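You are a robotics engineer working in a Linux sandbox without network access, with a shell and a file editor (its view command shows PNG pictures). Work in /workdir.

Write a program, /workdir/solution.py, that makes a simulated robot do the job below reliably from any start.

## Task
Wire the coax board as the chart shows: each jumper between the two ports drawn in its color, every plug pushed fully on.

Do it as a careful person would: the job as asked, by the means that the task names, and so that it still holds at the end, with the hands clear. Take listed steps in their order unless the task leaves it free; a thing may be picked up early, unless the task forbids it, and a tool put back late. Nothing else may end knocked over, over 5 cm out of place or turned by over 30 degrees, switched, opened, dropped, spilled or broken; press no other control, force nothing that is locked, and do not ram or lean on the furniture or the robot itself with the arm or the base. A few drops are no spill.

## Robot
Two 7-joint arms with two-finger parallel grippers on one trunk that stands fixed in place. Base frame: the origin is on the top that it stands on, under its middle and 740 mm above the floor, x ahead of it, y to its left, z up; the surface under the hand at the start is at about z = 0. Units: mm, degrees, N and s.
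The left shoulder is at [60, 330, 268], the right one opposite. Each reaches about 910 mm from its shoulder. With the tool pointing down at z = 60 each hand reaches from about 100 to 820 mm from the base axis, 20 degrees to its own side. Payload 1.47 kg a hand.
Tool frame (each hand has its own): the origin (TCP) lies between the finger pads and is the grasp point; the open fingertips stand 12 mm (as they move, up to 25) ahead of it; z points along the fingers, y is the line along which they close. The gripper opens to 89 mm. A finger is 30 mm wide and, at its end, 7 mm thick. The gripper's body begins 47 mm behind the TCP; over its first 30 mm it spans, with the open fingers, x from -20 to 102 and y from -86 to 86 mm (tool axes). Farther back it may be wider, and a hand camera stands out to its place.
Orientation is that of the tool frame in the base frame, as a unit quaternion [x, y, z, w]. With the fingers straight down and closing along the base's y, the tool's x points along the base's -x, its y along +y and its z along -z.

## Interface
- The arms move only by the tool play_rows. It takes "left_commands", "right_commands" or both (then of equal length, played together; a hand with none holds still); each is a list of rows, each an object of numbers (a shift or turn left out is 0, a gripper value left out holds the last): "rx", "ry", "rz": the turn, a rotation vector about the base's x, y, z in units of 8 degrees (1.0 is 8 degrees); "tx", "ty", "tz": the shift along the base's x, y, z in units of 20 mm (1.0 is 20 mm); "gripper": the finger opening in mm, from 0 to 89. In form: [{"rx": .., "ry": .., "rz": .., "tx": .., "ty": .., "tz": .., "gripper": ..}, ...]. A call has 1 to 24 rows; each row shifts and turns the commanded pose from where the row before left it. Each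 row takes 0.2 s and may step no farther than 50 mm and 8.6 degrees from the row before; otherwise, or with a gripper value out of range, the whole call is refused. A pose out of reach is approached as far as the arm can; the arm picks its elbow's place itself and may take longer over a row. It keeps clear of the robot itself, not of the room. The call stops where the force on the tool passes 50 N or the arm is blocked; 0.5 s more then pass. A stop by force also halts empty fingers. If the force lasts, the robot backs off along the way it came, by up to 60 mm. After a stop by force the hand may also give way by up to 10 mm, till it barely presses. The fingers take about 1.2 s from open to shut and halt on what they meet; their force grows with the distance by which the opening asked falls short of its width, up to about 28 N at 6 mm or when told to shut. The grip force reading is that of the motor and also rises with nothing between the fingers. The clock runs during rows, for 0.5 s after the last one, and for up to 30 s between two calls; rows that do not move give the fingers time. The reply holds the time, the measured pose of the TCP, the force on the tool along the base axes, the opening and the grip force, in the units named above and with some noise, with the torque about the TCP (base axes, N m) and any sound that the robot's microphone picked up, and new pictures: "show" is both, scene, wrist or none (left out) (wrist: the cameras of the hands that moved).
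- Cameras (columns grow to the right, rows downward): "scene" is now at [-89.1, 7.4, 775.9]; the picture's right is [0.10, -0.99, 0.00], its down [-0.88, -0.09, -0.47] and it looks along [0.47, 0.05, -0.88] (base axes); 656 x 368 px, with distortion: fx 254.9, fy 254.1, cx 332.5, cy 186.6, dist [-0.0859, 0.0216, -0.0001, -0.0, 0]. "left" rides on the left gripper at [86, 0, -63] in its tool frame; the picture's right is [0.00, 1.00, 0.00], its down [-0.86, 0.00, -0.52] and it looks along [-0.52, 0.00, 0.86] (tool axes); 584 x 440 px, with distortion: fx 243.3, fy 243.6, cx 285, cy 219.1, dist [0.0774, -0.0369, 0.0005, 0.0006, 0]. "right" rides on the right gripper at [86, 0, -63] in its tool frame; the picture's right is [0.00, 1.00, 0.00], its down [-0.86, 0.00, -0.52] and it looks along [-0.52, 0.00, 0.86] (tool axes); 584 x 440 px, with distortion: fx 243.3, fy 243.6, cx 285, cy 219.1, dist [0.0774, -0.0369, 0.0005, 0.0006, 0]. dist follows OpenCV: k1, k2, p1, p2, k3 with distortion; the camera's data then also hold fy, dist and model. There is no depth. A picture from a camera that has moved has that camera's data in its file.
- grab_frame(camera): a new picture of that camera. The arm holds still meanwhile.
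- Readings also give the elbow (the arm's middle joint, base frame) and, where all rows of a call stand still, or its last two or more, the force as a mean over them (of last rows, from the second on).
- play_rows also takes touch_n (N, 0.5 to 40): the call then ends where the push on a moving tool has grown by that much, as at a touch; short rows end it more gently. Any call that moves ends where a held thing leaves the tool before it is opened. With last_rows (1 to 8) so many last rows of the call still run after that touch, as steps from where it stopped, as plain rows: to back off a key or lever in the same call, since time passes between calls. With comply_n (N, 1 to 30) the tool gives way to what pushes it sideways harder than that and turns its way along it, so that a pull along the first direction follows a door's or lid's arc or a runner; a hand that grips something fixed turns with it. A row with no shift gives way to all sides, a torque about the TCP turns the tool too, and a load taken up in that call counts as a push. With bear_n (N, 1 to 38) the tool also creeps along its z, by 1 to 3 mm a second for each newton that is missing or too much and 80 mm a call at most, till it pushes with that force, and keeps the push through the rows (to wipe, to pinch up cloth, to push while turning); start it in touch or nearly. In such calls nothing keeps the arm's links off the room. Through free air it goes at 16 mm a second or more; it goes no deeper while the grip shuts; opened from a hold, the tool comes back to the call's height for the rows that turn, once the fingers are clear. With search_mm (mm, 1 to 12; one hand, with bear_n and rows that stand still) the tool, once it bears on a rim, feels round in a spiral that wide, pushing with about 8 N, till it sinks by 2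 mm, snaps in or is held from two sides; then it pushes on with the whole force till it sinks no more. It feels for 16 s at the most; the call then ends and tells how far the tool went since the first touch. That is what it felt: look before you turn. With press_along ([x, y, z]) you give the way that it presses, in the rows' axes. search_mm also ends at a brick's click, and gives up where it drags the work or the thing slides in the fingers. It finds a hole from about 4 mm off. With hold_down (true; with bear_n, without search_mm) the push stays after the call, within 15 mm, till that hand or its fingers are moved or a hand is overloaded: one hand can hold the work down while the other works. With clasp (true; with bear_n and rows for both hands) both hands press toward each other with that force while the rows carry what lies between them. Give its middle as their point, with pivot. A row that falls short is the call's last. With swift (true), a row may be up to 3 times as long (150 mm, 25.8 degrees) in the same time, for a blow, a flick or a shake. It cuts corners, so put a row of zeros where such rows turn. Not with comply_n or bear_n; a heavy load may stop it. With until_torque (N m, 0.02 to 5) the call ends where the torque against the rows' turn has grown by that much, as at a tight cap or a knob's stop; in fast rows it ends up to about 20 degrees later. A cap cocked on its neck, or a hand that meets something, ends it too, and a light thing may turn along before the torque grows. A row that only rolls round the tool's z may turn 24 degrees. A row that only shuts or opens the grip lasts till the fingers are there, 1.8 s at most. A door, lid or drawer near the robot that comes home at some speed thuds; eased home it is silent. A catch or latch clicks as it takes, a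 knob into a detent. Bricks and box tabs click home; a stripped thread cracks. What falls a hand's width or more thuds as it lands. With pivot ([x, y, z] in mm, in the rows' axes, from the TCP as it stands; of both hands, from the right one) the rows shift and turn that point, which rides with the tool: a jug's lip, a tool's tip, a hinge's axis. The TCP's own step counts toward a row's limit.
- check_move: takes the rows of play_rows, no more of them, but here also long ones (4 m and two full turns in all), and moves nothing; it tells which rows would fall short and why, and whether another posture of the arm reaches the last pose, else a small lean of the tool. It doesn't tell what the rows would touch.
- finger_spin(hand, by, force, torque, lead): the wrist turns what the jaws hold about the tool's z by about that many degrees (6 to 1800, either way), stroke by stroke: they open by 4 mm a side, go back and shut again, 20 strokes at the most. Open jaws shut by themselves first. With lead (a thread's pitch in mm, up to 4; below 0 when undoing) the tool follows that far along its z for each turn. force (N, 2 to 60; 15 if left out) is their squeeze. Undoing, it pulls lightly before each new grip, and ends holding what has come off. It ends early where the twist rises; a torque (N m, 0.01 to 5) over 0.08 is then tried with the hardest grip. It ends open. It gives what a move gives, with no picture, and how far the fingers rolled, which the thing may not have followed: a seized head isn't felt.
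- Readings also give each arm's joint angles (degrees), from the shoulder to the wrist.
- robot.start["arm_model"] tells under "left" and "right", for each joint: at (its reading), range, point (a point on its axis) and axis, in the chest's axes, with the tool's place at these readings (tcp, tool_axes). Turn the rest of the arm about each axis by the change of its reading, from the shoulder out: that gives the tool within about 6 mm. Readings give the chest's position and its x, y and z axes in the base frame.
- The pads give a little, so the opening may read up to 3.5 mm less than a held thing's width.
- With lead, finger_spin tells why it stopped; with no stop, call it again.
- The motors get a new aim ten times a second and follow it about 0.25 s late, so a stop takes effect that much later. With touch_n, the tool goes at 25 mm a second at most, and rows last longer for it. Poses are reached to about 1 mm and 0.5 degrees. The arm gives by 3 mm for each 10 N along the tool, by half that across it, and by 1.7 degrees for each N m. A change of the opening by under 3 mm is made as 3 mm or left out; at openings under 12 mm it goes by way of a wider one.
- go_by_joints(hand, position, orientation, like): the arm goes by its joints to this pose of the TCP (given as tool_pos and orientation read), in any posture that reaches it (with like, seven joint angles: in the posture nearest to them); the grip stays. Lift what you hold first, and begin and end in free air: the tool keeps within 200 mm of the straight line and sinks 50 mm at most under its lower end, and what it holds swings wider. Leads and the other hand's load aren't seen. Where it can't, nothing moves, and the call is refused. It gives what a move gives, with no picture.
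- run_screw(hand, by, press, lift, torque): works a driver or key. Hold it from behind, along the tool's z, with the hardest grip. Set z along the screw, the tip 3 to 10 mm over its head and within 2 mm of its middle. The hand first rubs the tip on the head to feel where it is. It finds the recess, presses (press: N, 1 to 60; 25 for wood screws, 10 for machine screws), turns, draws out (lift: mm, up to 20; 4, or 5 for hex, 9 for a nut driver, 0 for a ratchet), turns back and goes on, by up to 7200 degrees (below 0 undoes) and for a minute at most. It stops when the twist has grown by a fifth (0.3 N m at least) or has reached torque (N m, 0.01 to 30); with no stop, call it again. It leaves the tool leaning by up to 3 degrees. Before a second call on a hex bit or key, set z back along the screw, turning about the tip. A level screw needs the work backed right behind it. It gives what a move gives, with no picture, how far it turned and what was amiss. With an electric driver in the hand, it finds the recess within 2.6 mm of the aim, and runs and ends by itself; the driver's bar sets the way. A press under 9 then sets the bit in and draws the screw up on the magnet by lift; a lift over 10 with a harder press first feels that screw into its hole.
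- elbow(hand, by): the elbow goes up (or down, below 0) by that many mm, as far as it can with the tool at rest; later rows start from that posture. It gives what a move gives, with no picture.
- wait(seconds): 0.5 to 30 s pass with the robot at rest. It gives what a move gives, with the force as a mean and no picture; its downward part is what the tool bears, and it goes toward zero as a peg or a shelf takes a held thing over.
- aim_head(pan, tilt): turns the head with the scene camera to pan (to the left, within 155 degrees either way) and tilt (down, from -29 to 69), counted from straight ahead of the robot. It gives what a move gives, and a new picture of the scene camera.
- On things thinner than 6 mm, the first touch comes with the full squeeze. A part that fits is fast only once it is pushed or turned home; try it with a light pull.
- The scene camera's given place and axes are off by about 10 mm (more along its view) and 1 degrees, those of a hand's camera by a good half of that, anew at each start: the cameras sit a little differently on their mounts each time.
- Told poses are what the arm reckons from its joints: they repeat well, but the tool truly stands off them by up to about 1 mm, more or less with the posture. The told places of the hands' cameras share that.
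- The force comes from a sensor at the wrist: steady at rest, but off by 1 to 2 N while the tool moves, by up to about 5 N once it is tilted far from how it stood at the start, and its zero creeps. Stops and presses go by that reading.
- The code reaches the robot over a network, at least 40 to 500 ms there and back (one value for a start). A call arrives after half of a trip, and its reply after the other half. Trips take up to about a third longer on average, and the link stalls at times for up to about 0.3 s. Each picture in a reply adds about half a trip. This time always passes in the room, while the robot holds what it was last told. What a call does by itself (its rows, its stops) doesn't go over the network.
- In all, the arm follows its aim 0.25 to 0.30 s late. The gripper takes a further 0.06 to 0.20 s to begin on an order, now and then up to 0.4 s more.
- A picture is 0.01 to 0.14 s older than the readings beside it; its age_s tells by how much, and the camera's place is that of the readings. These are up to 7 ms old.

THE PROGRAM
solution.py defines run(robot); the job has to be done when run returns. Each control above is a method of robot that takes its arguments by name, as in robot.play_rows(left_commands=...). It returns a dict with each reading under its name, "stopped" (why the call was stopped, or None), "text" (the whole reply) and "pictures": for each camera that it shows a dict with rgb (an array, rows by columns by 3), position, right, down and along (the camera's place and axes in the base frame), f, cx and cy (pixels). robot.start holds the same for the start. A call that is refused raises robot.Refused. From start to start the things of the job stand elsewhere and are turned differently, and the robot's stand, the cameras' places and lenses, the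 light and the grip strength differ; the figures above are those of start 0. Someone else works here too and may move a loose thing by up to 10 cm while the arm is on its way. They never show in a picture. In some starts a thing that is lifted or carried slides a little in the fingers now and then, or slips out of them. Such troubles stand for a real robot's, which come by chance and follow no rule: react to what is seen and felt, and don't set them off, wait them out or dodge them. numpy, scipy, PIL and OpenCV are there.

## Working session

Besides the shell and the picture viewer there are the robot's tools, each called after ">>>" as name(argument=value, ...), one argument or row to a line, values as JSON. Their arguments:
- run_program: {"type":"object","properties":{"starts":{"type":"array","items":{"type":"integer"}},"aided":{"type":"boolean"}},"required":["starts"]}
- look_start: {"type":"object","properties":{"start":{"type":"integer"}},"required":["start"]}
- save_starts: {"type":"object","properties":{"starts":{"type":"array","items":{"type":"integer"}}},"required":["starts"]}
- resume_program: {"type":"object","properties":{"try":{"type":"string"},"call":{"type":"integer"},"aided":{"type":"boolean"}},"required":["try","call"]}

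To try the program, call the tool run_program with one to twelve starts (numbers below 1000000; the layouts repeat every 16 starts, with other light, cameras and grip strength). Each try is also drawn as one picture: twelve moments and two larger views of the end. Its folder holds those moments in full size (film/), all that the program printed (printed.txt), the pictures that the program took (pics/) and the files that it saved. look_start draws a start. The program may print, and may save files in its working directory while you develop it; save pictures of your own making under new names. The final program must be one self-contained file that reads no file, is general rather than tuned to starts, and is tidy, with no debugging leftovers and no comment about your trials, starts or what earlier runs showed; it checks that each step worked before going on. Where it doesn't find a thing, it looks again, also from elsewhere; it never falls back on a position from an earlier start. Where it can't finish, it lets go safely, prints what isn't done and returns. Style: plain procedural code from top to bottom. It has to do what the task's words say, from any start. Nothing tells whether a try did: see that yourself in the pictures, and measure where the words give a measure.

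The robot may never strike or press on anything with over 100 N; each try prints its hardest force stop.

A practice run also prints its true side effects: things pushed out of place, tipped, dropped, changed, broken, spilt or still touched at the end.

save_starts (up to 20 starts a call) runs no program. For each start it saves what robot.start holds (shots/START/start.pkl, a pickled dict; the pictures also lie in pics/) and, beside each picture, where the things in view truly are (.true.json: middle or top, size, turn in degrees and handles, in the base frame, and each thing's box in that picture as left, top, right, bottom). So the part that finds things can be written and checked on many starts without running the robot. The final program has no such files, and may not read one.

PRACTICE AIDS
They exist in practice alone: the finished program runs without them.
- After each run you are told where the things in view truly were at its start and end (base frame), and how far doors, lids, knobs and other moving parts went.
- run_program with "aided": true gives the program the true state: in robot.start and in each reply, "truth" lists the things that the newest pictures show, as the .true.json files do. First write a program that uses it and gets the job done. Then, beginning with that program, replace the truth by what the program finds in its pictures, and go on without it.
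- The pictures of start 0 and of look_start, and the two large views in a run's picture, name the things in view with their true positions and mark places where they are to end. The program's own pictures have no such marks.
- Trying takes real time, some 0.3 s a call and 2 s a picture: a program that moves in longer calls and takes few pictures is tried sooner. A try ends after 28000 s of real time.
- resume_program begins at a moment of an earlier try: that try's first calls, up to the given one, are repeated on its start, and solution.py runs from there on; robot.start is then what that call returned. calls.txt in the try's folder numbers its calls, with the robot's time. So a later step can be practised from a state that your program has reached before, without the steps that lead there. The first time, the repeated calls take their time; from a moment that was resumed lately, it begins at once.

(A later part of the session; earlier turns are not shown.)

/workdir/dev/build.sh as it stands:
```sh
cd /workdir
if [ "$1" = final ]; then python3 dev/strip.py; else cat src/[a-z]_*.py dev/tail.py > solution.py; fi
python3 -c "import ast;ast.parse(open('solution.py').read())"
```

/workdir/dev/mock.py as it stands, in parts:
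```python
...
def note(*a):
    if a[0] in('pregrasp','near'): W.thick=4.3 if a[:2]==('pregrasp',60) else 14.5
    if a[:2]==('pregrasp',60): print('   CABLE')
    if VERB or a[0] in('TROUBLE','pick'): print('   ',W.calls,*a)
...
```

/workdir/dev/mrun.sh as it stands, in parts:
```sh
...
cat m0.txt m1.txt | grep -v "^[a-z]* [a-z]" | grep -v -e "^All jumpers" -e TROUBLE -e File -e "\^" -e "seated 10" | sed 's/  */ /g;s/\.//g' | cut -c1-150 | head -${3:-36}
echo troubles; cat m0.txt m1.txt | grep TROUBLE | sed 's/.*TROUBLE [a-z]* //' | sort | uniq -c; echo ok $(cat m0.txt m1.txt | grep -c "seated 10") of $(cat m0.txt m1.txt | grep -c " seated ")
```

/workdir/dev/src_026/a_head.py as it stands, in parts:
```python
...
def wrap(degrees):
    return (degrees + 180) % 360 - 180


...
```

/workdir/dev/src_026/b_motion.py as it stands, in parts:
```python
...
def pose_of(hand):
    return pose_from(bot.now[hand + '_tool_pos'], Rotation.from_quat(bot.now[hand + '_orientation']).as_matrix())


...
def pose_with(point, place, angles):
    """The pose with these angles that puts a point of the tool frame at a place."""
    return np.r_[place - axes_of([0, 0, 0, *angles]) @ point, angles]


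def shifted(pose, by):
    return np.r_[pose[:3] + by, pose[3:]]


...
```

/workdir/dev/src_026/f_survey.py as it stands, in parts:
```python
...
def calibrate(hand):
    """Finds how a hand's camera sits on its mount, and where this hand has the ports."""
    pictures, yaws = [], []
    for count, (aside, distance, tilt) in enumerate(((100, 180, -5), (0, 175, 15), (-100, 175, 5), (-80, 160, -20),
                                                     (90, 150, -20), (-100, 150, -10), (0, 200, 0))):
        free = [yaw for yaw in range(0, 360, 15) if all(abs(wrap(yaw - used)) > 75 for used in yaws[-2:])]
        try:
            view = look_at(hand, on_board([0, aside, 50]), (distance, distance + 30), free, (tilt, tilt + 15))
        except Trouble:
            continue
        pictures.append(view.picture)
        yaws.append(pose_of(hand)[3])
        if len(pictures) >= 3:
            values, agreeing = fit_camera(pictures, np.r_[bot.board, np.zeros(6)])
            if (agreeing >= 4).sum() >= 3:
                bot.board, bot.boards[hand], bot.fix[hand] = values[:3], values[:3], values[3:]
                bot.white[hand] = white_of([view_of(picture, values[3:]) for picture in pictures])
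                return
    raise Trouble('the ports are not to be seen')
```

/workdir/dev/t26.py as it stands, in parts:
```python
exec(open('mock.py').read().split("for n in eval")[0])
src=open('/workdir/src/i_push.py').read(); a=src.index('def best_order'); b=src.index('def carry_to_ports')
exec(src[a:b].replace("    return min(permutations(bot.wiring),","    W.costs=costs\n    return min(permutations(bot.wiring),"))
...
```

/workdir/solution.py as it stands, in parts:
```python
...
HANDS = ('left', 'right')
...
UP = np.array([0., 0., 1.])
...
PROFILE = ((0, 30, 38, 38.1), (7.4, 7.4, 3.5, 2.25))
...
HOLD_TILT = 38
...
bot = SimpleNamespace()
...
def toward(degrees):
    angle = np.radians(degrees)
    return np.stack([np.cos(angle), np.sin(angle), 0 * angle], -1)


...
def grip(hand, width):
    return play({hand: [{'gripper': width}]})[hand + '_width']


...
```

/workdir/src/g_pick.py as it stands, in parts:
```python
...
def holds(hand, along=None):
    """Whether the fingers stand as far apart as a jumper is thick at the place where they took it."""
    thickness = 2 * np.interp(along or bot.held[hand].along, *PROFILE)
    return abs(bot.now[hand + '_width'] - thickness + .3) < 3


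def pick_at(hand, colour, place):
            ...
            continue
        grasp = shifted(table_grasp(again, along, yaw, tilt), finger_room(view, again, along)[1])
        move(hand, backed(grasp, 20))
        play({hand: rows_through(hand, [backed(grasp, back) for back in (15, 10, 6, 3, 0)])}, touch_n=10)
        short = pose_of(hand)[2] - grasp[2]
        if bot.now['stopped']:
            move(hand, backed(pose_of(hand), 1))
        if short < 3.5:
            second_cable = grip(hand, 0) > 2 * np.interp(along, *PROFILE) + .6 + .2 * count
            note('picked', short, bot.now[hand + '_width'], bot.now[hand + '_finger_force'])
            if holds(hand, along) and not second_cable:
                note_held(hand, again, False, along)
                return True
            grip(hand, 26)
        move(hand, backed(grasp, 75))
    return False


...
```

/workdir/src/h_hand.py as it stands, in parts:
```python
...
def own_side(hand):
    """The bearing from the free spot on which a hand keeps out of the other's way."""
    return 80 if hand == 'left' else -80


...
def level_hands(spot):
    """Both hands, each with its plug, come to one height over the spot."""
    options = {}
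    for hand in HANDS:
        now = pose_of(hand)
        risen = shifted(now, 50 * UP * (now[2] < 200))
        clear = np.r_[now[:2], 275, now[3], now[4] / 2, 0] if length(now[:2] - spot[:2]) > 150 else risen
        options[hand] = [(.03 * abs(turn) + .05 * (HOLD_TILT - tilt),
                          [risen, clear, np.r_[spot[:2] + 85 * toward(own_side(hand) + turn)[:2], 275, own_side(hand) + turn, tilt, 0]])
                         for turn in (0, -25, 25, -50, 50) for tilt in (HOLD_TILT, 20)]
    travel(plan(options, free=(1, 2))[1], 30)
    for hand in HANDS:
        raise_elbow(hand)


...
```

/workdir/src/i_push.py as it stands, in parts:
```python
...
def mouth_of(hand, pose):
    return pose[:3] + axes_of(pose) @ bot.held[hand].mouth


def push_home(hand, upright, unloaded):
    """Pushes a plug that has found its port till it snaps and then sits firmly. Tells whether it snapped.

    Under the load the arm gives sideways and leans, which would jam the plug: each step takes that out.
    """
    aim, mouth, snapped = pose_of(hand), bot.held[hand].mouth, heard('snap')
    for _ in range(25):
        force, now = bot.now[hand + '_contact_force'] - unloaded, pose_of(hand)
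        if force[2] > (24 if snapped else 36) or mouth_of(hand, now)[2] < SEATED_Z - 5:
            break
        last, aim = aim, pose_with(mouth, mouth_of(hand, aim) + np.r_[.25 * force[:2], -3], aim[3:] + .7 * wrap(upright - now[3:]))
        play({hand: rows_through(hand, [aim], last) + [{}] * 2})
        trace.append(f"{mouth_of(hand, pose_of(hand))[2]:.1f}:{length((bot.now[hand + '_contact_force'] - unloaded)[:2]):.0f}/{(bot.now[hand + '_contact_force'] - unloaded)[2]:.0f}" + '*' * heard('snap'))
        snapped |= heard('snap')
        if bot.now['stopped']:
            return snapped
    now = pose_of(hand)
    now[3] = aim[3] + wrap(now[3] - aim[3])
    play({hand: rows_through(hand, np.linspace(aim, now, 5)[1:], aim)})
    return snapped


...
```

View /workdir/dev/a.png

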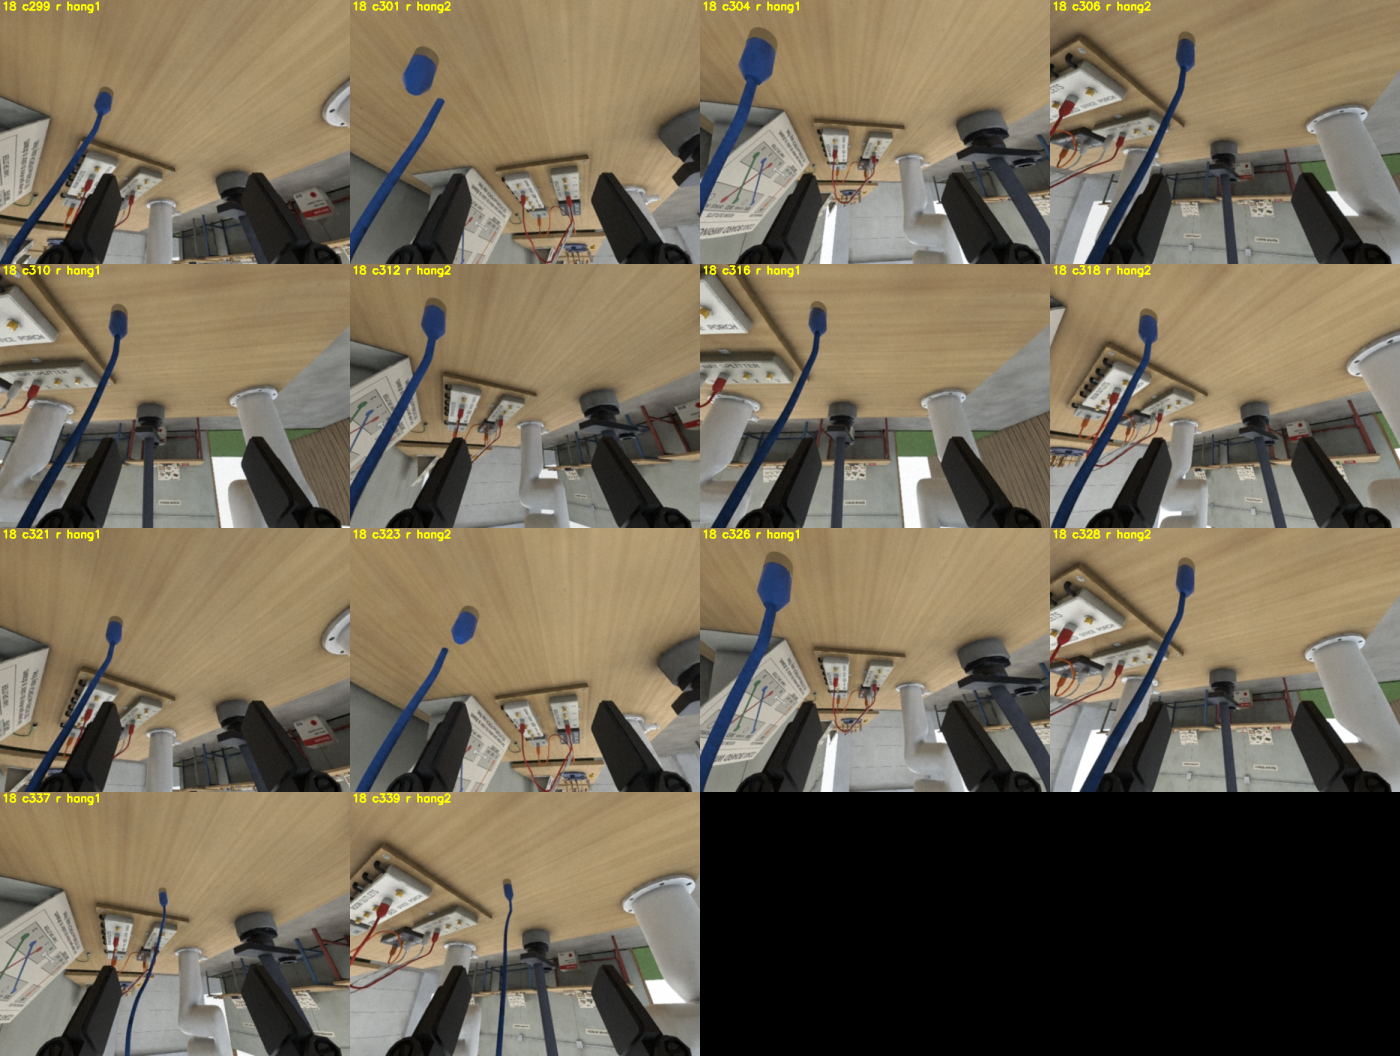

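```bash
cd /workdir; python3 - <<'E'
def sub(f,a,b):
    s=open(f).read(); assert s.count(a)==1,(f,a,s.count(a)); open(f,'w').write(s.replace(a,b))
g='src/g_pick.py'
sub(g,'''            second_cable = grip(hand, 0) > 2 * np.interp(along, *PROFILE) + .6 + .2 * count
''','''            # Too narrow a grip has only the plug's top, too wide a one has a second cable with it.
            misfit = grip(hand, 0) - 2 * np.interp(along, *PROFILE) + .5
''')
sub(g,"            if holds(hand, along) and not second_cable:\n","            if abs(misfit) < 1.1 + .2 * count:\n")
E
sh dev/build.sh final; cat dev/strip.py; wc solution.py
python3 - <<'E'
import ast,builtins,collections,re
src=open('/workdir/solution.py').read(); t=ast.parse(src)
loads=collections.Counter(n.id for n in ast.walk(t) if isinstance(n,ast.Name) and isinstance(n.ctx,ast.Load))
top=set()
for n in t.body:
    if isinstance(n,(ast.FunctionDef,ast.ClassDef)): top.add(n.name)
    elif isinstance(n,ast.Assign): top|={x.id for g in n.targets for x in ast.walk(g) if isinstance(x,ast.Name)}
    elif isinstance(n,(ast.Import,ast.ImportFrom)): top|={a.asname or a.name for a in n.names}
print('unused top',[x for x in top if not loads[x]])
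for f in t.body:
    if isinstance(f,ast.FunctionDef):
        st={n.id for n in ast.walk(f) if isinstance(n,ast.Name) and isinstance(n.ctx,ast.Store)}|{a.arg for n in ast.walk(f) if isinstance(n,ast.arguments) for a in n.args+([n.vararg] if n.vararg else [])+([n.kwarg] if n.kwarg else [])}|{n.name for n in ast.walk(f) if isinstance(n,(ast.FunctionDef,ast.ExceptHandler)) and n is not f and n.name}
        ld={n.id for n in ast.walk(f) if isinstance(n,ast.Name) and isinstance(n.ctx,ast.Load)}
        u=st-ld-{'_'}; d=ld-st-top-set(dir(builtins))
        if u or d: print(f.name,'unused',u,'undefined',d)
print('longest',max(map(len,src.splitlines())), sum(len(l)>140 for l in src.splitlines()))
print([l for l in src.splitlines() if re.search(r'\b(note|tag|trace|open|truth|pickle|_tb)\(|truth|trial',l)])
E
grep -n "#" solution.py | cut -c1-170
```

```text
import re,sys,glob
out=[]
for f in sorted(glob.glob('/workdir/src/[a-z]_*.py')):
    for line in open(f):
        if re.match(r'\s*(note\(|tag\(|trace\.)',line): continue
        out.append(line)
s=''.join(out).rstrip('\n')+'\n'
s=re.sub(r'\n{4,}','\n\n\n',s)
assert not re.search(r'\b(note|tag)\(|trace|_tb',s)
open('/workdir/solution.py','w').write(s)
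 1576 10258 78576 solution.py
unused top ['run']
move unused set() undefined {'speed', 'width'}
calibrate unused {'count'} undefined set()
longest 150 3
[]
24:# The board in its own frame (x toward the chart, y to the left): the tops of the ports, and the
25:# devices as x range, y range and brightness.
33:# The chart leans back and draws the board nearly to scale. Its darker fields, as ranges across and up the sheet.
39:# Colours as (log red/green, log blue/green) in white light.
42:# A plug's radius along its axis, from the mouth: metal sleeve, coloured boot, cone, cable.
47:# Two hands that hold the plugs of one jumper keep within this distance.
50:# For pushing on, a plug is held with the hand tilted so far, and with its mouth at this point of the tool frame.
98:# ---------------------------------------------------------------- the arms and what they may hit
117:    limits[5, 0] = 0  # the wrist is never to be bent the other way
497:# ---------------------------------------------------------------- pictures
560:# ---------------------------------------------------------------- the board and the chart
701:# ---------------------------------------------------------------- plugs
878:# ---------------------------------------------------------------- getting to know the room
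973:# ---------------------------------------------------------------- picking a jumper up
1081:            # Too narrow a grip has only the plug's top, too wide a one has a second cable with it.
1105:# ---------------------------------------------------------------- from hand to hand
1298:# ---------------------------------------------------------------- pushing the plugs on
1506:# ---------------------------------------------------------------- the job
```

```bash
cd /workdir; cat src/c_see.py
```

```text
# ---------------------------------------------------------------- pictures

def view_of(picture, fix=np.zeros(6)):
    """A picture with its camera's place and axes, corrected by a shift and a turn on the mount."""
    u, _, v = np.linalg.svd(np.column_stack([picture['right'], picture['down'], picture['along']]))
    return SimpleNamespace(picture=picture, rgb=picture['rgb'], f=picture['f'], place=picture['position'] + u @ v @ fix[:3],
                           axes=u @ v @ Rotation.from_rotvec(fix[3:]).as_matrix())


def look(hand):
    view = view_of(bot.robot.grab_frame(camera=hand)['pictures'][hand], bot.fix[hand])
    view.white = bot.white[hand]
    return view


def project(view, points):
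    seen, lens = (np.asarray(points, float) - view.place) @ view.axes, view.picture
    x, y = (seen[..., k] / np.maximum(seen[..., 2], 1e-3) for k in (0, 1))
    k1, k2, p1, p2, k3 = lens['dist']
    s = np.minimum(x * x + y * y, 3)
    gain = 1 + s * (k1 + s * (k2 + s * k3))
    return np.stack([lens['f'] * (x * gain + 2 * p1 * x * y + p2 * (s + 2 * x * x)) + lens['cx'],
                     lens['fy'] * (y * gain + p1 * (s + 2 * y * y) + 2 * p2 * x * y) + lens['cy']], -1)


def rays(view, pixels):
    lens = view.picture
    matrix = np.array([[lens['f'], 0, lens['cx']], [0, lens['fy'], lens['cy']], [0, 0, 1.]])
    flat = cv2.undistortPoints(np.reshape(pixels, (-1, 1, 2)).astype(float), matrix, np.array(lens['dist'], float))
    return unit(np.c_[flat[:, 0], np.ones(len(flat))] @ view.axes.T)


def sample(view, image, points, how=cv2.INTER_LINEAR):
    """The image's values at a grid of points in the room; not a number outside the picture."""
    pixels = project(view, points).clip(-9, 9999).astype(np.float32)
    return cv2.remap(image, pixels[..., 0], pixels[..., 1], how, borderValue=(np.nan,) * 4)


def grid(origin, down, across, rows, columns):
    return origin + np.arange(rows)[:, None, None] * np.asarray(down) + np.arange(columns)[:, None] * np.asarray(across)


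def blurred(image, sigma):
    return cv2.GaussianBlur(np.asarray(image, np.float32), (0, 0), sigma)


def peak(scores):
    return np.unravel_index(scores.argmax(), scores.shape)


def view_pose(target, distance, yaw, tilt, above=8):
    """The pose from which the hand camera shows a target so many degrees above the picture's middle."""
    angle = np.radians(31 - above)
    return pose_with(CAMERA + distance * np.array([-np.sin(angle), 0, np.cos(angle)]), target, (yaw, tilt, 0))


def look_at(hand, target, distances, yaws, tilts):
    """Takes a picture of a place from the handiest of these distances and angles; the first ones are liked best."""
    reach(hand, [(.01 * abs(distance - distances[0]) + .03 * abs(tilt - tilts[0]), [view_pose(target, distance, yaw, tilt)])
                 for distance in distances for yaw in yaws for tilt in tilts], 89)
    return look(hand)


# ---------------------------------------------------------------- the board and the chart

def match_board(view):
    """How well and where the pattern of the four devices shows in a picture."""
    x, y = np.meshgrid(np.arange(-116, 117, 4), np.arange(-196, 197, 4), indexing='ij')
    neutral, bright = np.zeros((2, *x.shape), np.float32)
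    for x0, x1, y0, y1, brightness in DEVICES:
        inside = (x > x0) & (x < x1) & (y > y0) & (y < y1)
        neutral[inside], bright[inside] = 1, brightness - .55
    logs = np.log(blurred(view.rgb, 1) + 8)
    features, best = np.dstack([logs[..., 2] - logs[..., 0], logs.mean(2)]), (-9, None)
    for yaw in np.arange(-75, 76, 2.5):
        axes = about_z(yaw)
        corner = [350, 150, DEVICE_TOP] - axes @ [500, 600, 0]
        top = sample(view, features, grid(corner, 4 * axes[:, 0], 4 * axes[:, 1], 250, 300))
        shown = np.isfinite(top[..., :1])
        top = np.where(shown, top, np.median(features[::8, ::8], (0, 1)))
        score = (cv2.matchTemplate(top[..., 0], neutral, cv2.TM_CCOEFF_NORMED)
                 + cv2.matchTemplate(top[..., 1], bright, cv2.TM_CCOEFF_NORMED) / 2)
        score[cv2.matchTemplate(shown.astype(np.float32), np.ones_like(bright), cv2.TM_CCORR) < .7 * bright.size] = -1
        i, j = peak(score)
        if score[i, j] > best[0]:
            best = score[i, j], np.r_[(corner + axes @ [4 * i + 116, 4 * j + 196, 0])[:2], yaw]
    return best


def port_pixel(view, top, search):
    """The pixel of the dark dot on a bare port that is within so many mm of where it is expected."""
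    step, sight = .25, top - view.place
    if sight[2] > -.45 * length(sight) or length(sight) > 300:
        return None
    n = int((search + 8) / step)
    area = grid(top - [n * step, n * step, 0], (step, 0, 0), (0, step, 0), 2 * n + 1, 2 * n + 1)
    patch = sample(view, view.rgb.astype(np.float32), area, cv2.INTER_CUBIC).clip(0)
    if not np.isfinite(patch).all():
        return None
    near = grid(np.array([-8, -8]), (step, 0), (0, step), 65, 65)
    foot = 9 * sight[:2] / sight[2]
    along = (near @ foot / (foot @ foot + 1e-9)).clip(0, 1)
    blur = .7 * length(sight) / view.f / step
    brass = blurred((length(near - along[..., None] * foot) < 4.75) & (length(near) > 3.4), blur)
    score = cv2.matchTemplate(np.log((patch[..., 0] + 8) / (patch[..., 2] + 8)), brass, cv2.TM_CCOEFF_NORMED)
    i, j = peak(score)
    light, middle = patch[..., 0] + patch[..., 1], np.s_[i + 26:i + 39, j + 26:j + 39]
    dot = (blurred(light, 1.3 * blur + 2) - blurred(light, 2))[middle] / light[middle].mean()
    a, b = peak(dot)
    if score[i, j] < .55 or dot[a, b] < .006 or {a, b} & {0, 12}:
        return None
    fine = [(low - high) / (2 * (low - 2 * mid + high)) for low, mid, high in (dot[a - 1:a + 2, b], dot[a, b - 1:b + 2])]
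    return project(view, area[i + 26 + a, j + 26 + b] + step * np.r_[fine, 0])


def fit_camera(pictures, guess):
    """The board's place and the camera's offset on its mount, from the ports in some pictures."""
    def errors(values):
        views = [view_of(picture, values[3:]) for picture in pictures]
        tops = on_board(PORTS, values[:3])
        return np.array([project(views[k], tops[port]) - pixel for k, port, pixel in dots]).reshape(-1, 2)

    for search in (16, 5, 3):
        dots = [(k, port, port_pixel(view_of(picture, guess[3:]), top, search))
                for k, picture in enumerate(pictures) for port, top in enumerate(on_board(PORTS, guess[:3]))]
        dots = [dot for dot in dots if dot[2] is not None]
        guess = least_squares(lambda values: np.r_[errors(values).ravel(), values[3:6] / 30, values[6:] / .04], guess,
                              loss='soft_l1', f_scale=.5, x_scale='jac', max_nfev=40).x
    agreeing = [dot[0] for dot, error in zip(dots, length(errors(guess))) if error < .8]
    return guess, np.bincount(np.array(agreeing, int), minlength=len(pictures))


def white_of(views):
    """The tint that the white top of the room outlets has in a camera."""
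    top = on_board(grid(np.array([32, -170, DEVICE_TOP]), (4, 0, 0), (0, 4, 0), 15, 55))
    seen = np.concatenate([sample(view, view.rgb.astype(np.float32), top).reshape(-1, 3) for view in views])
    return np.median(tint_of(seen[seen.sum(1) > np.nanmedian(seen.sum(1))]), 0)


def chart_frame(chart):
    """The middle of the sheet's lower edge, and its axes: to the right, up, and out of its face."""
    lean = np.radians(CHART_LEAN)
    sheet = np.array([[0, np.sin(lean), -np.cos(lean)], [-1, 0, 0], [0, np.cos(lean), np.sin(lean)]])
    return np.array([*chart[:2], 0]), about_z(chart[2]) @ sheet


def sheet_picture(view, chart, image, step, half_width=210):
    """The chart seen from straight ahead; its rows run upward from its lower edge."""
    foot, axes = chart_frame(chart)
    return sample(view, image, grid(foot - half_width * axes[:, 0], step * axes[:, 1], step * axes[:, 0],
                                    int(304 / step) + 1, int(2 * half_width / step) + 1))


def match_chart(view):
    """How well and where the chart's fields show in a picture."""
    grey = np.log(blurred(view.rgb.mean(2), 1) + 8)
    up, across = np.meshgrid(np.arange(0, 305, 4), np.arange(-200, 201, 4), indexing='ij')
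    pattern = np.ones(up.shape, np.float32)
    for left, right, low, high in CHART_FIELDS:
        pattern -= np.clip(np.minimum.reduce([across - left, right - across, up - low, high - up]) / 4 + .5, 0, 1)
    pattern = pattern - blurred(pattern, 8)

    def tried(middle, yaw, half_width):
        sheet = sheet_picture(view, (*middle[:2], yaw), grey, 4, half_width)
        shown = np.nan_to_num(sheet) > np.percentile(np.nan_to_num(sheet), 85) - 1.3
        sheet = np.where(shown, sheet, 0)
        detail = blurred(sheet, 1) / (blurred(shown, 1) + 1e-3) - blurred(sheet, 8) / (blurred(shown, 8) + 1e-3)
        score = cv2.matchTemplate(np.where(shown, detail.clip(-.15, .15), 0), pattern, cv2.TM_CCOEFF_NORMED)[0]
        return score.max(), *(middle[:2] - about_z(yaw)[:2, 1] * (4 * score.argmax() + 200 - half_width)), yaw

    best = max(tried(on_board([ahead, 0, 0]), bot.board[2] + turn, 520)
               for ahead in range(120, 360, 10) for turn in range(-28, 29, 4))
    for _ in range(2):
        best = max(tried(best[1:3] + about_z(best[3])[:2, :2] @ [ahead, aside], best[3] + turn, 212)
                   for ahead in range(-6, 7, 2) for aside in (0, 2) for turn in (-2, -1, 0, 1, 2))
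    return best[0], np.array(best[1:])


def tint_of(rgb):
    logs = np.log(np.asarray(rgb, np.float32) + 4)
    return np.stack([logs[..., 0] - logs[..., 1], logs[..., 2] - logs[..., 1]], -1)


def read_chart(view, chart):
    """The two ports of each colour, or None where the reading makes no sense."""
    sheet = np.log(np.nan_to_num(sheet_picture(view, chart, view.rgb.astype(np.float32), 1)) + 4)
    distance = length(grid(np.array([-15, -15]), (1, 0), (0, 1), 31, 31))
    dot, ring = distance < 6, (distance > 11) & (distance < 15)
    contrast = length(cv2.filter2D(sheet, -1, dot / dot.sum() - ring / ring.sum()))
    layouts = [np.round((CHART_PORTS - [0, 160]) * scale + [210 + across, 160 + up]).astype(int)
               for scale in np.arange(.94, 1.07, .01) for across in range(-9, 10) for up in range(-7, 8)]
    marked = {}
    for port, (across, up) in enumerate(max(layouts, key=lambda layout: contrast[layout[:, 1], layout[:, 0]].sum())):
        patch = sheet[up - 15:up + 16, across - 15:across + 16]
        change = np.median(patch[distance < 4.5], 0) - np.median(patch[ring], 0)
        tint = change[[0, 2]] - change[1]
        if length(tint) > .25:
            colour = max((name for name in TINTS if name != 'white'), key=lambda name: unit(TINTS[name]) @ tint)
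            marked.setdefault(colour, []).append(port)
        elif change.mean() > .1:
            marked.setdefault('white', []).append(port)
    return marked if len(marked) == len(TINTS) and all(len(ports) == 2 for ports in marked.values()) else None
```

```bash
cd /workdir; awk 'length>135{print FILENAME":"FNR": "$0}' src/*.py | grep -v -e "note(" -e "trace"
```

```text
src/b_motion.py:196:     poses[:, list(free)] += scale * bot.random.uniform((-70, -70, -10, -35, -15, -8), (70, 70, 40, 35, 15, 8), (len(index), len(free), 6))
src/b_motion.py:351:     return [base + unit(way) * np.clip(length(way), radius, 800 - .75 * height) + height * UP for way in (first, (first + last) / 2, last)]
src/h_hand.py:8:     best = np.argmax(.6 * clear.clip(0, 160) + room_gaps(spots + 135 * UP, 0).clip(0, 200) - (left - 540).clip(0) - (325 - right).clip(0) - .1 * left)
src/h_hand.py:56:             cost = (turn / 40) ** 2 - .1 * abs(arc) + 3 * (behind < 22).sum() + sum(6 * np.exp(-abs(yaws[2] - yaw) / 20) for yaw in used)
src/h_hand.py:161:         options[hand].append((0, [pose_of(hand), np.r_[spot + 105 * toward(away) + 180 * UP, angles], end, shifted(end, 70 * toward(away))]))
src/h_hand.py:180:                           [risen, clear, np.r_[spot[:2] + 85 * toward(own_side(hand) + turn)[:2], 275, own_side(hand) + turn, tilt, 0]])
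src/h_hand.py:196:             lows = [np.r_[spot[:2] + 110 * toward(way)[:2], 48, yaw + turn, 0, 0] for way in range(0, 360, 30) for turn in (0, -45, 45)]
src/i_push.py:103:     for hand in sorted((hand for hand in HANDS if not bot.held[hand]), key=lambda hand: length(on_board(PORTS[port]) - bot.arms[hand].points[0])):
```

```bash
cd /workdir; python3 - <<'E'
def sub(f,a,b):
    s=open(f).read(); assert s.count(a)==1,(f,a,s.count(a)); open(f,'w').write(s.replace(a,b))
b='src/b_motion.py'; h='src/h_hand.py'; i='src/i_push.py'; f='src/f_survey.py'
sub(b,"(70, 70, 40, 35, 15, 8), (len(index), len(free), 6))","(70, 70, 40, 35, 15, 8),\n                                                       (len(index), len(free), 6))")
sub(b," + height * UP for way in (first, (first + last) / 2, last)]"," + height * UP\n            for way in (first, (first + last) / 2, last)]")
sub(h,".clip(0, 200) - (left - 540).clip(0)",".clip(0, 200)\n                     - (left - 540).clip(0)")
sub(h,"3 * (behind < 22).sum() + sum(6 *","3 * (behind < 22).sum()\n            cost += sum(6 *")
sub(h,"        options[hand].append((0, [pose_of(hand), np.r_[spot + 105 * toward(away) + 180 * UP, angles], end, shifted(end, 70 * toward(away))]))",
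      "        halfway = np.r_[spot + 105 * toward(away) + 180 * UP, angles]\n        options[hand].append((0, [pose_of(hand), halfway, end, shifted(end, 70 * toward(away))]))")
sub(h,"""        options[hand] = [(.03 * abs(turn) + .05 * (HOLD_TILT - tilt),
                          [risen, clear, np.r_[spot[:2] + 85 * toward(own_side(hand) + turn)[:2], 275, own_side(hand) + turn, tilt, 0]])
""","""        side = own_side(hand)
        options[hand] = [(.03 * abs(turn) + .05 * (HOLD_TILT - tilt),
                          [risen, clear, np.r_[spot[:2] + 85 * toward(side + turn)[:2], 275, side + turn, tilt, 0]])
""")
sub(h,"48, yaw + turn, 0, 0] for way in","48, yaw + turn, 0, 0]\n                    for way in")
sub(i,"    for hand in sorted((hand for hand in HANDS if not bot.held[hand]), key=","    empty = [hand for hand in HANDS if not bot.held[hand]]\n    for hand in sorted(empty, key=")
sub(f,"""    for count, (aside, distance, tilt) in enumerate(((100, 180, -5), (0, 175, 15), (-100, 175, 5), (-80, 160, -20),
                                                     (90, 150, -20), (-100, 150, -10), (0, 200, 0))):""",
"""    for aside, distance, tilt in ((100, 180, -5), (0, 175, 15), (-100, 175, 5), (-80, 160, -20),
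                                  (90, 150, -20), (-100, 150, -10), (0, 200, 0)):""")
E
sh dev/build.sh; cd dev; timeout 550 sh mrun.sh "[5]" 0.03 0 2>&1 | tail -12; cd ..; sh dev/build.sh final; cp solution.py dev/final_030.py; md5sum solution.py
```

```text
6cf5681ee77fbdb5394d7e0aa8f34eb6  solution.py
```

```bash
cd /workdir; ps aux | grep -c "[m]ock.py"; ps aux | grep "[m]ock.py" | cut -c1-150; md5sum solution.py dev/final_030.py; grep -c "note(" solution.py; ls -l dev/m0.txt dev/m1.txt; grep -h " seated " dev/m0.txt dev/m1.txt | sed 's/  */ /g' | cut -c1-130; grep -h TROUBLE dev/m0.txt dev/m1.txt | sed 's/.*TROUBLE [a-z]* //' | cut -c1-60 | sort | uniq -c; grep -n "slip" dev/mock.py | head; grep -h -c Traceback dev/m0.txt dev/m1.txt
```

```text
0
6cf5681ee77fbdb5394d7e0aa8f34eb6  solution.py
6cf5681ee77fbdb5394d7e0aa8f34eb6  dev/final_030.py
0
-rw-r--r-- 1 agent agent 33559 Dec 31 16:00 dev/m0.txt
-rw-r--r-- 1 agent agent 23099 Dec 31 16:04 dev/m1.txt
0 5 seated 3 calls 375 sim 1001 cpu 46 [216. -90. 110.] [ 96. 87. 85. 165. 102. 123. 158.] [ 87. 84. 123. 167. 114. 114. 163.]
2 5 seated 4 calls 312 sim 750 cpu 18 [302. -85. 79.] [ 75. 66. 97. 165. 111. 117. 166.] [ 75. 70. 64. 161. 73. 116. 142.]
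4 5 seated 2 calls 564 sim 1700 cpu 56 [282. -85. 81.] [105. 89. 113. 163. 105. 170. 157.] [ 86. 71. 58. 159. 59. 122. 149.]
6 5 seated 4 calls 310 sim 748 cpu 17 [303. -99. 78.] [ 88. 55. 76. 165. 72. 116. 143.] [ 86. 71. 77. 167. 81. 116. 135.]
8 5 seated 4 calls 315 sim 768 cpu 17 [ 310. -108. 75.] [ 86. 93. 108. 166. 76. 116. 131.] [ 89. 75. 61. 168. 59. 115. 138.]
10 5 seated 2 calls 275 sim 745 cpu 17 [ 310. -102. 87.] [ 64. 66. 101. 168. 120. 106. 157.] [ 68. 65. 60. 168. 68. 107. 145.]
12 5 seated 4 calls 305 sim 759 cpu 15 [ 304. -110. 70.] [ 87. 64. 119. 168. 91. 120. 144.] [ 91. 66. 59. 166. 59. 115. 140.]
14 5 seated 2 calls 382 sim 1106 cpu 87 [307. -98. 71.] [108. 89. 150. 161. 86. 170. 164.] [ 77. 66. 51. 158. 53. 116. 149.]
1 5 seated 4 calls 312 sim 749 cpu 18 [ 301. -121. 77.] [ 98. 58. 111. 159. 108. 138. 157.] [ 78. 67. 48. 163. 70. 115. 134.]
3 5 seated 3 calls 350 sim 907 cpu 21 [ 305. -112. 70.] [ 62. 71. 87. 166. 68. 115. 157.] [ 98. 72. 80. 168. 88. 111. 146.]
5 5 seated 3 calls 348 sim 907 cpu 19 [ 318. -130. 70.] [ 87. 86. 105. 164. 122. 137. 155.] [ 82. 62. 55. 162. 63. 108. 143.]
7 5 seated 4 calls 339 sim 858 cpu 22 [ 308. -110. 70.] [118. 67. 125. 166. 79. 128. 145.] [ 90. 70. 70. 164. 56. 117. 146.]
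9 5 seated 4 calls 322 sim 808 cpu 16 [291. -94. 75.] [ 88. 71. 107. 167. 111. 127. 148.] [ 63. 69. 59. 159. 74. 113. 139.]
11 5 seated 5 calls 1076 sim 3347 cpu 228 [ 320. -117. 84.] [105. 69. 82. 166. 80. 132. 163.] [123. 89. 63. 160. 76. 169. 150.]
     14 jumper the arm was stopped: slipped ['go_on', 'wire', 'carry
      2 jumper the arm was stopped: slipped ['go_on', 'wire', 'let_h
      6 jumper the arm was stopped: slipped ['go_on', 'wire', 'level
      8 jumper the arm was stopped: slipped ['go_on', 'wire', 'push_
      1 jumper the hands are in each other's way ['go_on', 'wire', '
     16 jumper the jumper was not found or could not be taken ['go_o
      2 jumper the plug does not go on DEN ['go_on', 'wire', 'push_o
      2 jumper the plug does not go on LINE ['go_on', 'wire', 'push_
      2 jumper the plug does not go on OFFICE ['go_on', 'wire', 'pus
      4 jumper the plug does not go on amplifier IN ['go_on', 'wire'
      1 jumper the plug does not go on amplifier OUT ['go_on', 'wire
      2 jumper the plug does not go on splitter 1 ['go_on', 'wire', 
     57 jumper there is no clear way for the arm ['go_on', 'regroup'
      5 jumper there is no clear way for the arm ['go_on', 'wire', '
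     12 the blue jumper down there is no clear way for the arm ['giv
     12 the green jumper down there is no clear way for the arm ['gi
      3 the hands there is no clear way for the arm ['free_hands', '
     13 the orange jumper down there is no clear way for the arm ['g
      2 the plugs there is no clear way for the arm ['check_plugs', 
      1 the red jumper down the arm was stopped: slipped ['give_up',
      9 the red jumper down there is no clear way for the arm ['give
18:    def __init__(s,n,seed,slip):
19:        s.start=pickle.load(open(f'/workdir/shots/{n}/start.pkl','rb')); s.now=dict(s.start,stopped=None,text=''); W.rng=np.random.default_rng(seed); s.slip=slip
61:                ok=W.rng.random()>16*s.slip; poses=[shifted(p,-(9.5 if ok else 17)*UP)]; now['stopped']='sank'
71:            if bot.held[h] and len(rows)>3 and now[h+'_width']>3 and W.rng.random()<s.slip:
72:                now[h+'_width']=0; now['stopped']='slipped'
7
6
```

```bash
cd /workdir/dev; cat mock.py | cut -c1-240; grep -h -A14 Traceback m0.txt | head -50 | cut -c1-170; grep -h -E "^[A-Za-z]*(Error|Exception)" m0.txt m1.txt | sort | uniq -c
```

```text
import sys,glob,pickle,time,traceback as _tb
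exec(''.join(open(f).read() for f in sorted(glob.glob('/workdir/src/[a-z]_*.py'))))
np.set_printoptions(precision=0,suppress=True,linewidth=170)
LAY=pickle.load(open('/workdir/dev/layouts.pkl','rb'))
VERB=len(sys.argv)>4
def tag(s): pass
def note(*a):
    if a[0] in('pregrasp','near'): W.thick=4.3 if a[:2]==('pregrasp',60) else 14.5
    if a[:2]==('pregrasp',60): print('   CABLE')
    if VERB or a[0] in('TROUBLE','pick'): print('   ',W.calls,*a)
W=SimpleNamespace()
def mk(middle,axis): axis=unit(axis); return SimpleNamespace(mouth=middle-19*axis,axis=axis,middle=np.array(middle,float),match=.9,fit=.95)
def lay(c,ax):
    ax=unit([*ax[:2],0]); s=np.cross(UP,ax)
    return [mk(np.r_[c[:2],7.4]+k*23*s,ax) for k in(-1,1)]
class Robot:
    class Refused(Exception): pass
    def __init__(s,n,seed,slip):
        s.start=pickle.load(open(f'/workdir/shots/{n}/start.pkl','rb')); s.now=dict(s.start,stopped=None,text=''); W.rng=np.random.default_rng(seed); s.slip=slip
        l=LAY[n]; W.board=l['board']; y=l['chart']['yaw']+90; W.chart=np.r_[l['chart']['centre'][:2]-97*toward(y)[:2],y]; W.calls=0; W.rows=0; W.J={}; W.colour=None; W.maxq=np.zeros((2,7)); W.mingap=99; W.off=W.rng.uniform(-18,18,3)
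        for c,(mid,ps) in l['J'].items():
            if mid is not None and len(ps)==2: m=(ps[0]+ps[1])/2; W.J[c]=lay(m+(W.rng.uniform(-25,25,3) if seed else 0),np.array(mid)-m)
            else: W.J[c]=lay(on_board([W.rng.uniform(-60,120),260,0],W.board),toward(W.board[2]+W.rng.uniform(60,120)))
    def wait(s,seconds): return s.now
    def go_by_joints(s,hand,position,orientation,like):
        bot.now=s.now; W.calls+=1; W.rows+=10
        if abs(s.now[hand+'_joint angles'][2])>130: raise s.Refused()
        tcp,fr=forward(bot.arms[hand],np.radians(like)[None])[:2]
        if length(tcp[0]-position)>8: print('   badlike',np.array(like),np.array(s.now[hand+'_joint angles'])); return s.now
        s.now=dict(s.now,**{hand+'_joint angles':np.array(like)}); return s.now
    def elbow(s,hand,by):
        return s.now
        bot.now=s.now; arm=bot.arms[hand]; q=joints_of(hand)[None]; W.calls+=1; W.rows+=10
        for _ in range(400):
            tcp,fr,pts,ax,_=forward(arm,q); J=np.concatenate([np.cross(ax,tcp[:,None]-pts)/300,ax],2)[0].T; nv=np.linalg.svd(J)[2][-1]
            g=np.cross(ax[0,:3],pts[0,3]-pts[0,:3])[:,2]@nv[:3]
            q2=q+.01*np.sign(g)*nv
            if abs(g)<8 or ((q2<arm.limits[:,0]+.1)|(q2>arm.limits[:,1]-.1)).any(): break
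            q=q2
        s.now=dict(s.now,**{hand+'_joint angles':np.degrees(q[0])}); return s.now
    def grab_frame(s,camera):
        p=pose_of(camera); A=axes_of(p); pic=dict(s.start['pictures'][camera]); pic.update(position=p[:3]+A@CAMERA,right=A@[0,1,0],down=A@[-.86,0,-.52],along=A@[-.52,0,.86])
        return dict(s.now,pictures={camera:pic})
    def play_rows(s,**k):
        W.calls+=1; now=dict(s.now,stopped=None,heard=None); bot.now=s.now
        for i,h in enumerate(HANDS):
            rows=k.get(h+'_commands')
            if not rows: continue
            assert len(rows)<=24; W.rows+=len(rows)+3
            p=pose_of(h); pos,A,poses=p[:3].copy(),axes_of(p),[]
            for r in rows:
                t=np.array([r.get(a,0) for a in('tx','ty','tz')])*20; w=np.array([r.get(a,0) for a in('rx','ry','rz')])*8
                assert length(t)<=50 and length(w)<=8.6,(t,w)
                pos=pos+t; A=Rotation.from_rotvec(w,degrees=True).as_matrix()@A; poses.append(pose_from(pos,A))
                if 'gripper' in r:
                    if r['gripper']<10:
                        now[h+'_width']=W.thick
                        if W.colour and not bot.held[OTHER[h]]: W.J[W.colour]=[]
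                    else: now[h+'_width']=r['gripper']
            if 'bear_n' in k:
                ok=W.rng.random()>16*s.slip; poses=[shifted(p,-(9.5 if ok else 17)*UP)]; now['stopped']='sank'
            elif _tb.extract_stack()[-3].name=='push_home':
                poses=[p]; now['heard']='snap' if W.rng.random()<.4 else None
            q,miss=follow(h,np.array([poses+poses[-1:]])); tcp,fr=forward(bot.arms[h],q[0,-1:])[:2]
            if miss[0]>8 and os.environ.get('MISS'): print(np.c_[np.array(poses),np.degrees(q[0,:-1])]); sys.exit()
            if miss[0]>8: print('   miss',h,miss,p,poses[-1],np.degrees(q[0,-1]),[f.name for f in _tb.extract_stack()][-6:-3])
            lim=bot.arms[h].limits
            if ((q[0]<lim[:,0])|(q[0]>lim[:,1])).any(): print('   LIMIT',h,np.degrees(q[0,-1]),[f.name for f in _tb.extract_stack()][-5:-2])
            W.maxq[i]=np.maximum(W.maxq[i],np.degrees(np.abs(q[0]).max(0)))
            now[h+'_tool_pos']=poses[-1][:3]; now[h+'_orientation']=Rotation.from_matrix(axes_of(poses[-1])).as_quat(); now[h+'_joint angles']=np.degrees(q[0,-1])
            if bot.held[h] and len(rows)>3 and now[h+'_width']>3 and W.rng.random()<s.slip:
                now[h+'_width']=0; now['stopped']='slipped'
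                if not(bot.held[OTHER[h]] and now[OTHER[h]+'_width']>3): W.J[W.colour]=lay(np.r_[poses[-1][:2],0]+W.rng.uniform(-60,60,3),toward(W.rng.uniform(0,360)))
        s.now=now; return now
match_board=lambda v:(1,W.board)
match_chart=lambda v:(1,W.chart)
read_chart=lambda v,c:dict(orange=[6,12],white=[3,4],red=[2,8],blue=[1,11],green=[0,9])
fit_camera=lambda p,g:(np.r_[W.board,np.zeros(6)],np.array([5]*len(p)))
white_of=lambda v:np.zeros(2)
likeness=lambda v,c:None
trace=[]
port_vote=lambda v,l,port:int(length(in_board(v.place)[:2]-PORTS[port,:2])<260)

def fit_plug(v,l,g,*a,**k): return mk(g.mouth+19*g.axis,g.axis)
def inview(v,p):
    u=project(v,p.middle); return 10<u[0]<574 and 10<u[1]<330 and unit(p.middle-v.place)[2]<-.45 and not behind_chart(v,p.middle)
lying_plugs=lambda v,c:[p for p in W.J[c] if inview(v,p)]
def plugs_in(views,c,near,within):
    W.colour=c
    for h in HANDS:
        if bot.held[h]:
            p=pose_of(h); return [mk(p[:3]+hang_offset(h,p[3:])+W.off,UP+np.r_[W.rng.normal(0,.17,2),0])]
    return [p for p in W.J[c] if length(p.middle-near)<within and all(inview(v,p) for v in views)]
exec(open('/workdir/dev/mock_extra.py').read())
_ld=lay_down
def lay_down(spot):
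    had=any(bot.held.values()); _ld(spot)
    if had: W.J[W.colour]=lay(np.r_[spot[:2],0]+W.rng.uniform(-40,40,3),toward(W.rng.uniform(0,360)))

for n in eval(sys.argv[1]):
  for seed in eval(sys.argv[2]):
    t=time.time(); r=Robot(n,seed,float(sys.argv[3]))
    try: run(r)
    except Exception: print(_tb.format_exc()[-700:])
    print(n,seed,'seated',sum(bot.plugged.values()),'calls',W.calls,'sim',round(W.rows*.2),'cpu',round(time.time()-t),free_spot(),W.maxq[0],W.maxq[1],flush=True)
Traceback (most recent call last):
  File "/workdir/dev/mock.py", line 103, in <module>
    try: run(r)
         ~~~^^^
  File "<string>", line 1607, in run
  File "<string>", line 1585, in wire_jumper
  File "<string>", line 1559, in attempt
  File "<string>", line 1574, in go_on
  File "<string>", line 1508, in wire
  File "<string>", line 1411, in push_on
  File "<string>", line 1395, in push_home
  File "<string>", line 396, in play
  File "/workdir/dev/mock.py", line 53, in play_rows
    assert length(t)<=50 and length(w)<=8.6,(t,w)
           ^^^^^^^^^^^^^^^^^^^^^^^^^^^^^^^^
--
Traceback (most recent call last):
  File "/workdir/dev/mock.py", line 103, in <module>
    try: run(r)
         ~~~^^^
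  File "<string>", line 1607, in run
  File "<string>", line 1585, in wire_jumper
  File "<string>", line 1559, in attempt
  File "<string>", line 1574, in go_on
  File "<string>", line 1508, in wire
  File "<string>", line 1411, in push_on
  File "<string>", line 1395, in push_home
  File "<string>", line 396, in play
  File "/workdir/dev/mock.py", line 53, in play_rows
    assert length(t)<=50 and length(w)<=8.6,(t,w)
           ^^^^^^^^^^^^^^^^^^^^^^^^^^^^^^^^
--
Traceback (most recent call last):
  File "/workdir/dev/mock.py", line 103, in <module>
    try: run(r)
         ~~~^^^
  File "<string>", line 1607, in run
  File "<string>", line 1585, in wire_jumper
  File "<string>", line 1559, in attempt
  File "<string>", line 1574, in go_on
  File "<string>", line 1508, in wire
  File "<string>", line 1411, in push_on
  File "<string>", line 1395, in push_home
  File "<string>", line 396, in play
  File "/workdir/dev/mock.py", line 53, in play_rows
    assert length(t)<=50 and length(w)<=8.6,(t,w)
           ^^^^^^^^^^^^^^^^^^^^^^^^^^^^^^^^
--
Traceback (most recent call last):
  File "/workdir/dev/mock.py", line 103, in <module>
      1 AssertionError: (array([-1., -5., 21.]), array([ 9., -2.,  0.]))
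```

```bash
cd /workdir/dev; python3 - <<'E'
def sub(f,a,b):
    s=open(f).read(); assert s.count(a)==1,(f,a,s.count(a)); open(f,'w').write(s.replace(a,b))
sub('/workdir/src/i_push.py','''        last, aim = aim, pose_with(mouth, mouth_of(hand, aim) + np.r_[.25 * force[:2], -3], aim[3:] + .7 * wrap(upright - now[3:]))
''','''        lean = wrap(aim[3:] - upright + .7 * wrap(upright - now[3:])).clip(-12, 12)
        last, aim = aim, pose_with(mouth, mouth_of(hand, aim) + np.r_[.25 * force[:2], -3], upright + lean)
''')
E
cat mock_extra.py | cut -c1-200; awk '/^9 5 seated/{f=1} f' m1.txt | grep -n -m1 "regroup" ; awk '/^9 5 seated/{f=1} f' m1.txt | grep -B22 -A3 -m1 "TROUBLE.*regroup" | sed 's/  */ /g' | cut -c1-200; echo ....; awk '/^11 5 seated/{f=1} f' m1.txt | sed 's/  */ /g' | cut -c1-200 | head -30
```

```text
import os
cable_above=lambda v,l,p: p.mouth+42*p.axis+np.arange(15)[:,None]*12*unit(p.axis+UP)+np.outer(np.sin(np.arange(15)/5),np.r_[W.rng.uniform(-45,45,2),0])*(os.environ.get('BOW','1')=='1')
finger_room=lambda *a:(0,np.zeros(3))
port_pixel=lambda *a:None
if os.environ.get('WHY'):
    _plan,_follow,_bg=plan,follow,body_gaps
    def follow(hand,paths):
        q,miss=_follow(hand,paths); W.F.append((hand,q,miss,paths)); return q,miss
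    def body_gaps(hand,q,*a):
        g=_bg(hand,q,*a)
        if len(g)>12: W.G.append((hand,g))
        return g
    W.F=[];W.G=[];W.said=0
    def plan(*a,**k):
        W.F=[];W.G=[]
        try: return _plan(*a,**k)
        except Trouble as t:
            if W.said!=id(W.rng) and _tb.extract_stack()[-3].name not in ('look_at','look_twice'):
                W.said=id(W.rng); print('WHY',t,[f.name for f in _tb.extract_stack()][-3:-1])
                for h in HANDS: print('  ',h,pose_of(h),np.array(bot.now[h+'_joint angles']))
                for h,q,miss,paths in W.F[:len(a[0])]:
                    lim=bot.arms[h].limits; sp=np.degrees(np.minimum(q-lim[:,0],lim[:,1]-q)).min(1)
                    ok=(miss<4)&(sp>12).all(1)
                    print('  ',h,'n',len(q),'ok',ok.sum(),'miss',(miss>4).sum(),'limit hits',(sp<12).sum(0),end=' ')
                    k=(miss+(12-sp).clip(0).sum(1)).argmin(); e=length(forward(bot.arms[h],q[k])[0]-paths[k,:,:3]); st=e.argmax() if miss[k]>4 else np.minimum(q[k]-lim[:,0],lim[:,1]-q[k]).min(1).argmi
                for h,g in W.G[-len(a[0]):]:
                    n=W.F[-1][1].shape[1]
                    if len(g)%n: continue
                    g=g.reshape(-1,n,g.shape[-1]); k=g.min((1,2)).argmax(); st,b=np.unravel_index(g[k].argmin(),g[k].shape)
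                    print('  ',h,'gaps n',len(g),'best',g[k].min().round(),'step',st,'/',n,'ball',b)
            raise
....
11 5 seated 5 calls 1076 sim 3347 cpu 228 [ 320. -117. 84.] [105. 69. 82. 166. 80. 132. 163.] [123. 89. 63. 160. 76. 169. 150.]
WHY there is no clear way for the arm ['wire', 'carry_to_spot']
 left [139. 15. 30. 115. -48. 0.] [ 40. 37. 35. 114. -11. 83. -161.]
 right [ 370. -443. 420. -120. 0. 0.] [-20. -26. -0. 110. 0. 96. 100.]
 left n 36 ok 0 miss 0 limit hits [ 0 0 0 0 0 0 36] 0 15 41 [198. -18. 470. 115. 0. 0.] [ 26. -17. 33. 91. 9. 104. -185.]
 left gaps n 12 best -44.0 step 44 / 99 ball 39
 136 TROUBLE orange jumper there is no clear way for the arm ['go_on', 'wire', 'carry_to_spot', 'plan', 'plan']
orange jumper: there is no clear way for the arm
 236 TROUBLE red jumper the arm was stopped: slipped ['go_on', 'wire', 'carry_to_spot', 'travel']
red jumper: the arm was stopped: slipped
 244 pick left ine 392, in plan
Trouble: there is no clear way for the arm

 253 pick right ine 392, in plan
Trouble: there is no clear way for the arm

 260 pick left ine 392, in plan
Trouble: there is no clear way for the arm

 269 pick right ine 392, in plan
Trouble: there is no clear way for the arm

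 279 pick left ine 392, in plan
Trouble: there is no clear way for the arm

 286 pick right ine 392, in plan
Trouble: there is no clear way for the arm

 293 pick left ine 392, in plan
Trouble: there is no clear way for the arm
```

```bash
cd /workdir/dev; grep -B8 -A1 -m1 "TROUBLE.*regroup" m0.txt | sed 's/  */ /g' | cut -c1-200; grep -n " seated " m0.txt | cut -c1-30;  grep -n -m1 "TROUBLE.*regroup" m0.txt m1.txt | cut -c1-160; grep -h "TROUBLE.*regroup" m0.txt m1.txt | sed 's/.*\[/[/' | sort | uniq -c; grep -n " seated " m1.txt | cut -c1-30; grep -B12 -m1 "TROUBLE.*regroup" m1.txt | sed 's/  */ /g' | cut -c1-200
```

```text
 left n 35 ok 15 miss 8 limit hits [ 0 0 0 10 0 14 9] 0 0 17 [214. 8. 275. 96. 36. 0.] [ 68. -50. -9. 162. 12. 34. 148.]
 right n 37 ok 17 miss 6 limit hits [ 0 0 0 1 0 9 10] 0 0 17 [ 283. -143. 275. -56. 36. -0.] [ 12. -32. 1. 143. 34. 85. 61.]
 left gaps n 51 best 8.0 step 29 / 30 ball 2
 right gaps n 85 best 8.0 step 29 / 30 ball 2
 336 TROUBLE red jumper the hands are in each other's way ['go_on', 'wire', 'carry_to_ports', 'plan', 'plan']
red jumper: the hands are in each other's way
 371 TROUBLE red jumper the arm was stopped: slipped ['go_on', 'wire', 'push_on', 'move', 'travel']
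red jumper: the arm was stopped: slipped
 373 TROUBLE red jumper there is no clear way for the arm ['go_on', 'regroup', 'free_hands', 'park', 'reach', 'plan', 'plan']
red jumper: there is no clear way for the arm
239:0 5 seated 3 calls 375 sim
261:2 5 seated 4 calls 312 sim
301:4 5 seated 2 calls 564 sim
323:6 5 seated 4 calls 310 sim
345:8 5 seated 4 calls 315 sim
369:10 5 seated 2 calls 275 si
391:12 5 seated 4 calls 305 si
471:14 5 seated 2 calls 382 si
m0.txt:24:    373 TROUBLE red jumper there is no clear way for the arm ['go_on', 'regroup', 'free_hands', 'park', 'reach', 'plan', 'plan']
     45 ['give_up', 'regroup', 'free_hands', 'withdraw', 'plan', 'plan']
      1 ['go_on', 'regroup', 'free_hands', 'park', 'reach', 'plan', 'plan']
     56 ['go_on', 'regroup', 'free_hands', 'withdraw', 'plan', 'plan']
22:1 5 seated 4 calls 312 sim 
48:3 5 seated 3 calls 350 sim 
74:5 5 seated 3 calls 348 sim 
106:7 5 seated 4 calls 339 sim
128:9 5 seated 4 calls 322 sim
377:11 5 seated 5 calls 1076 s
```

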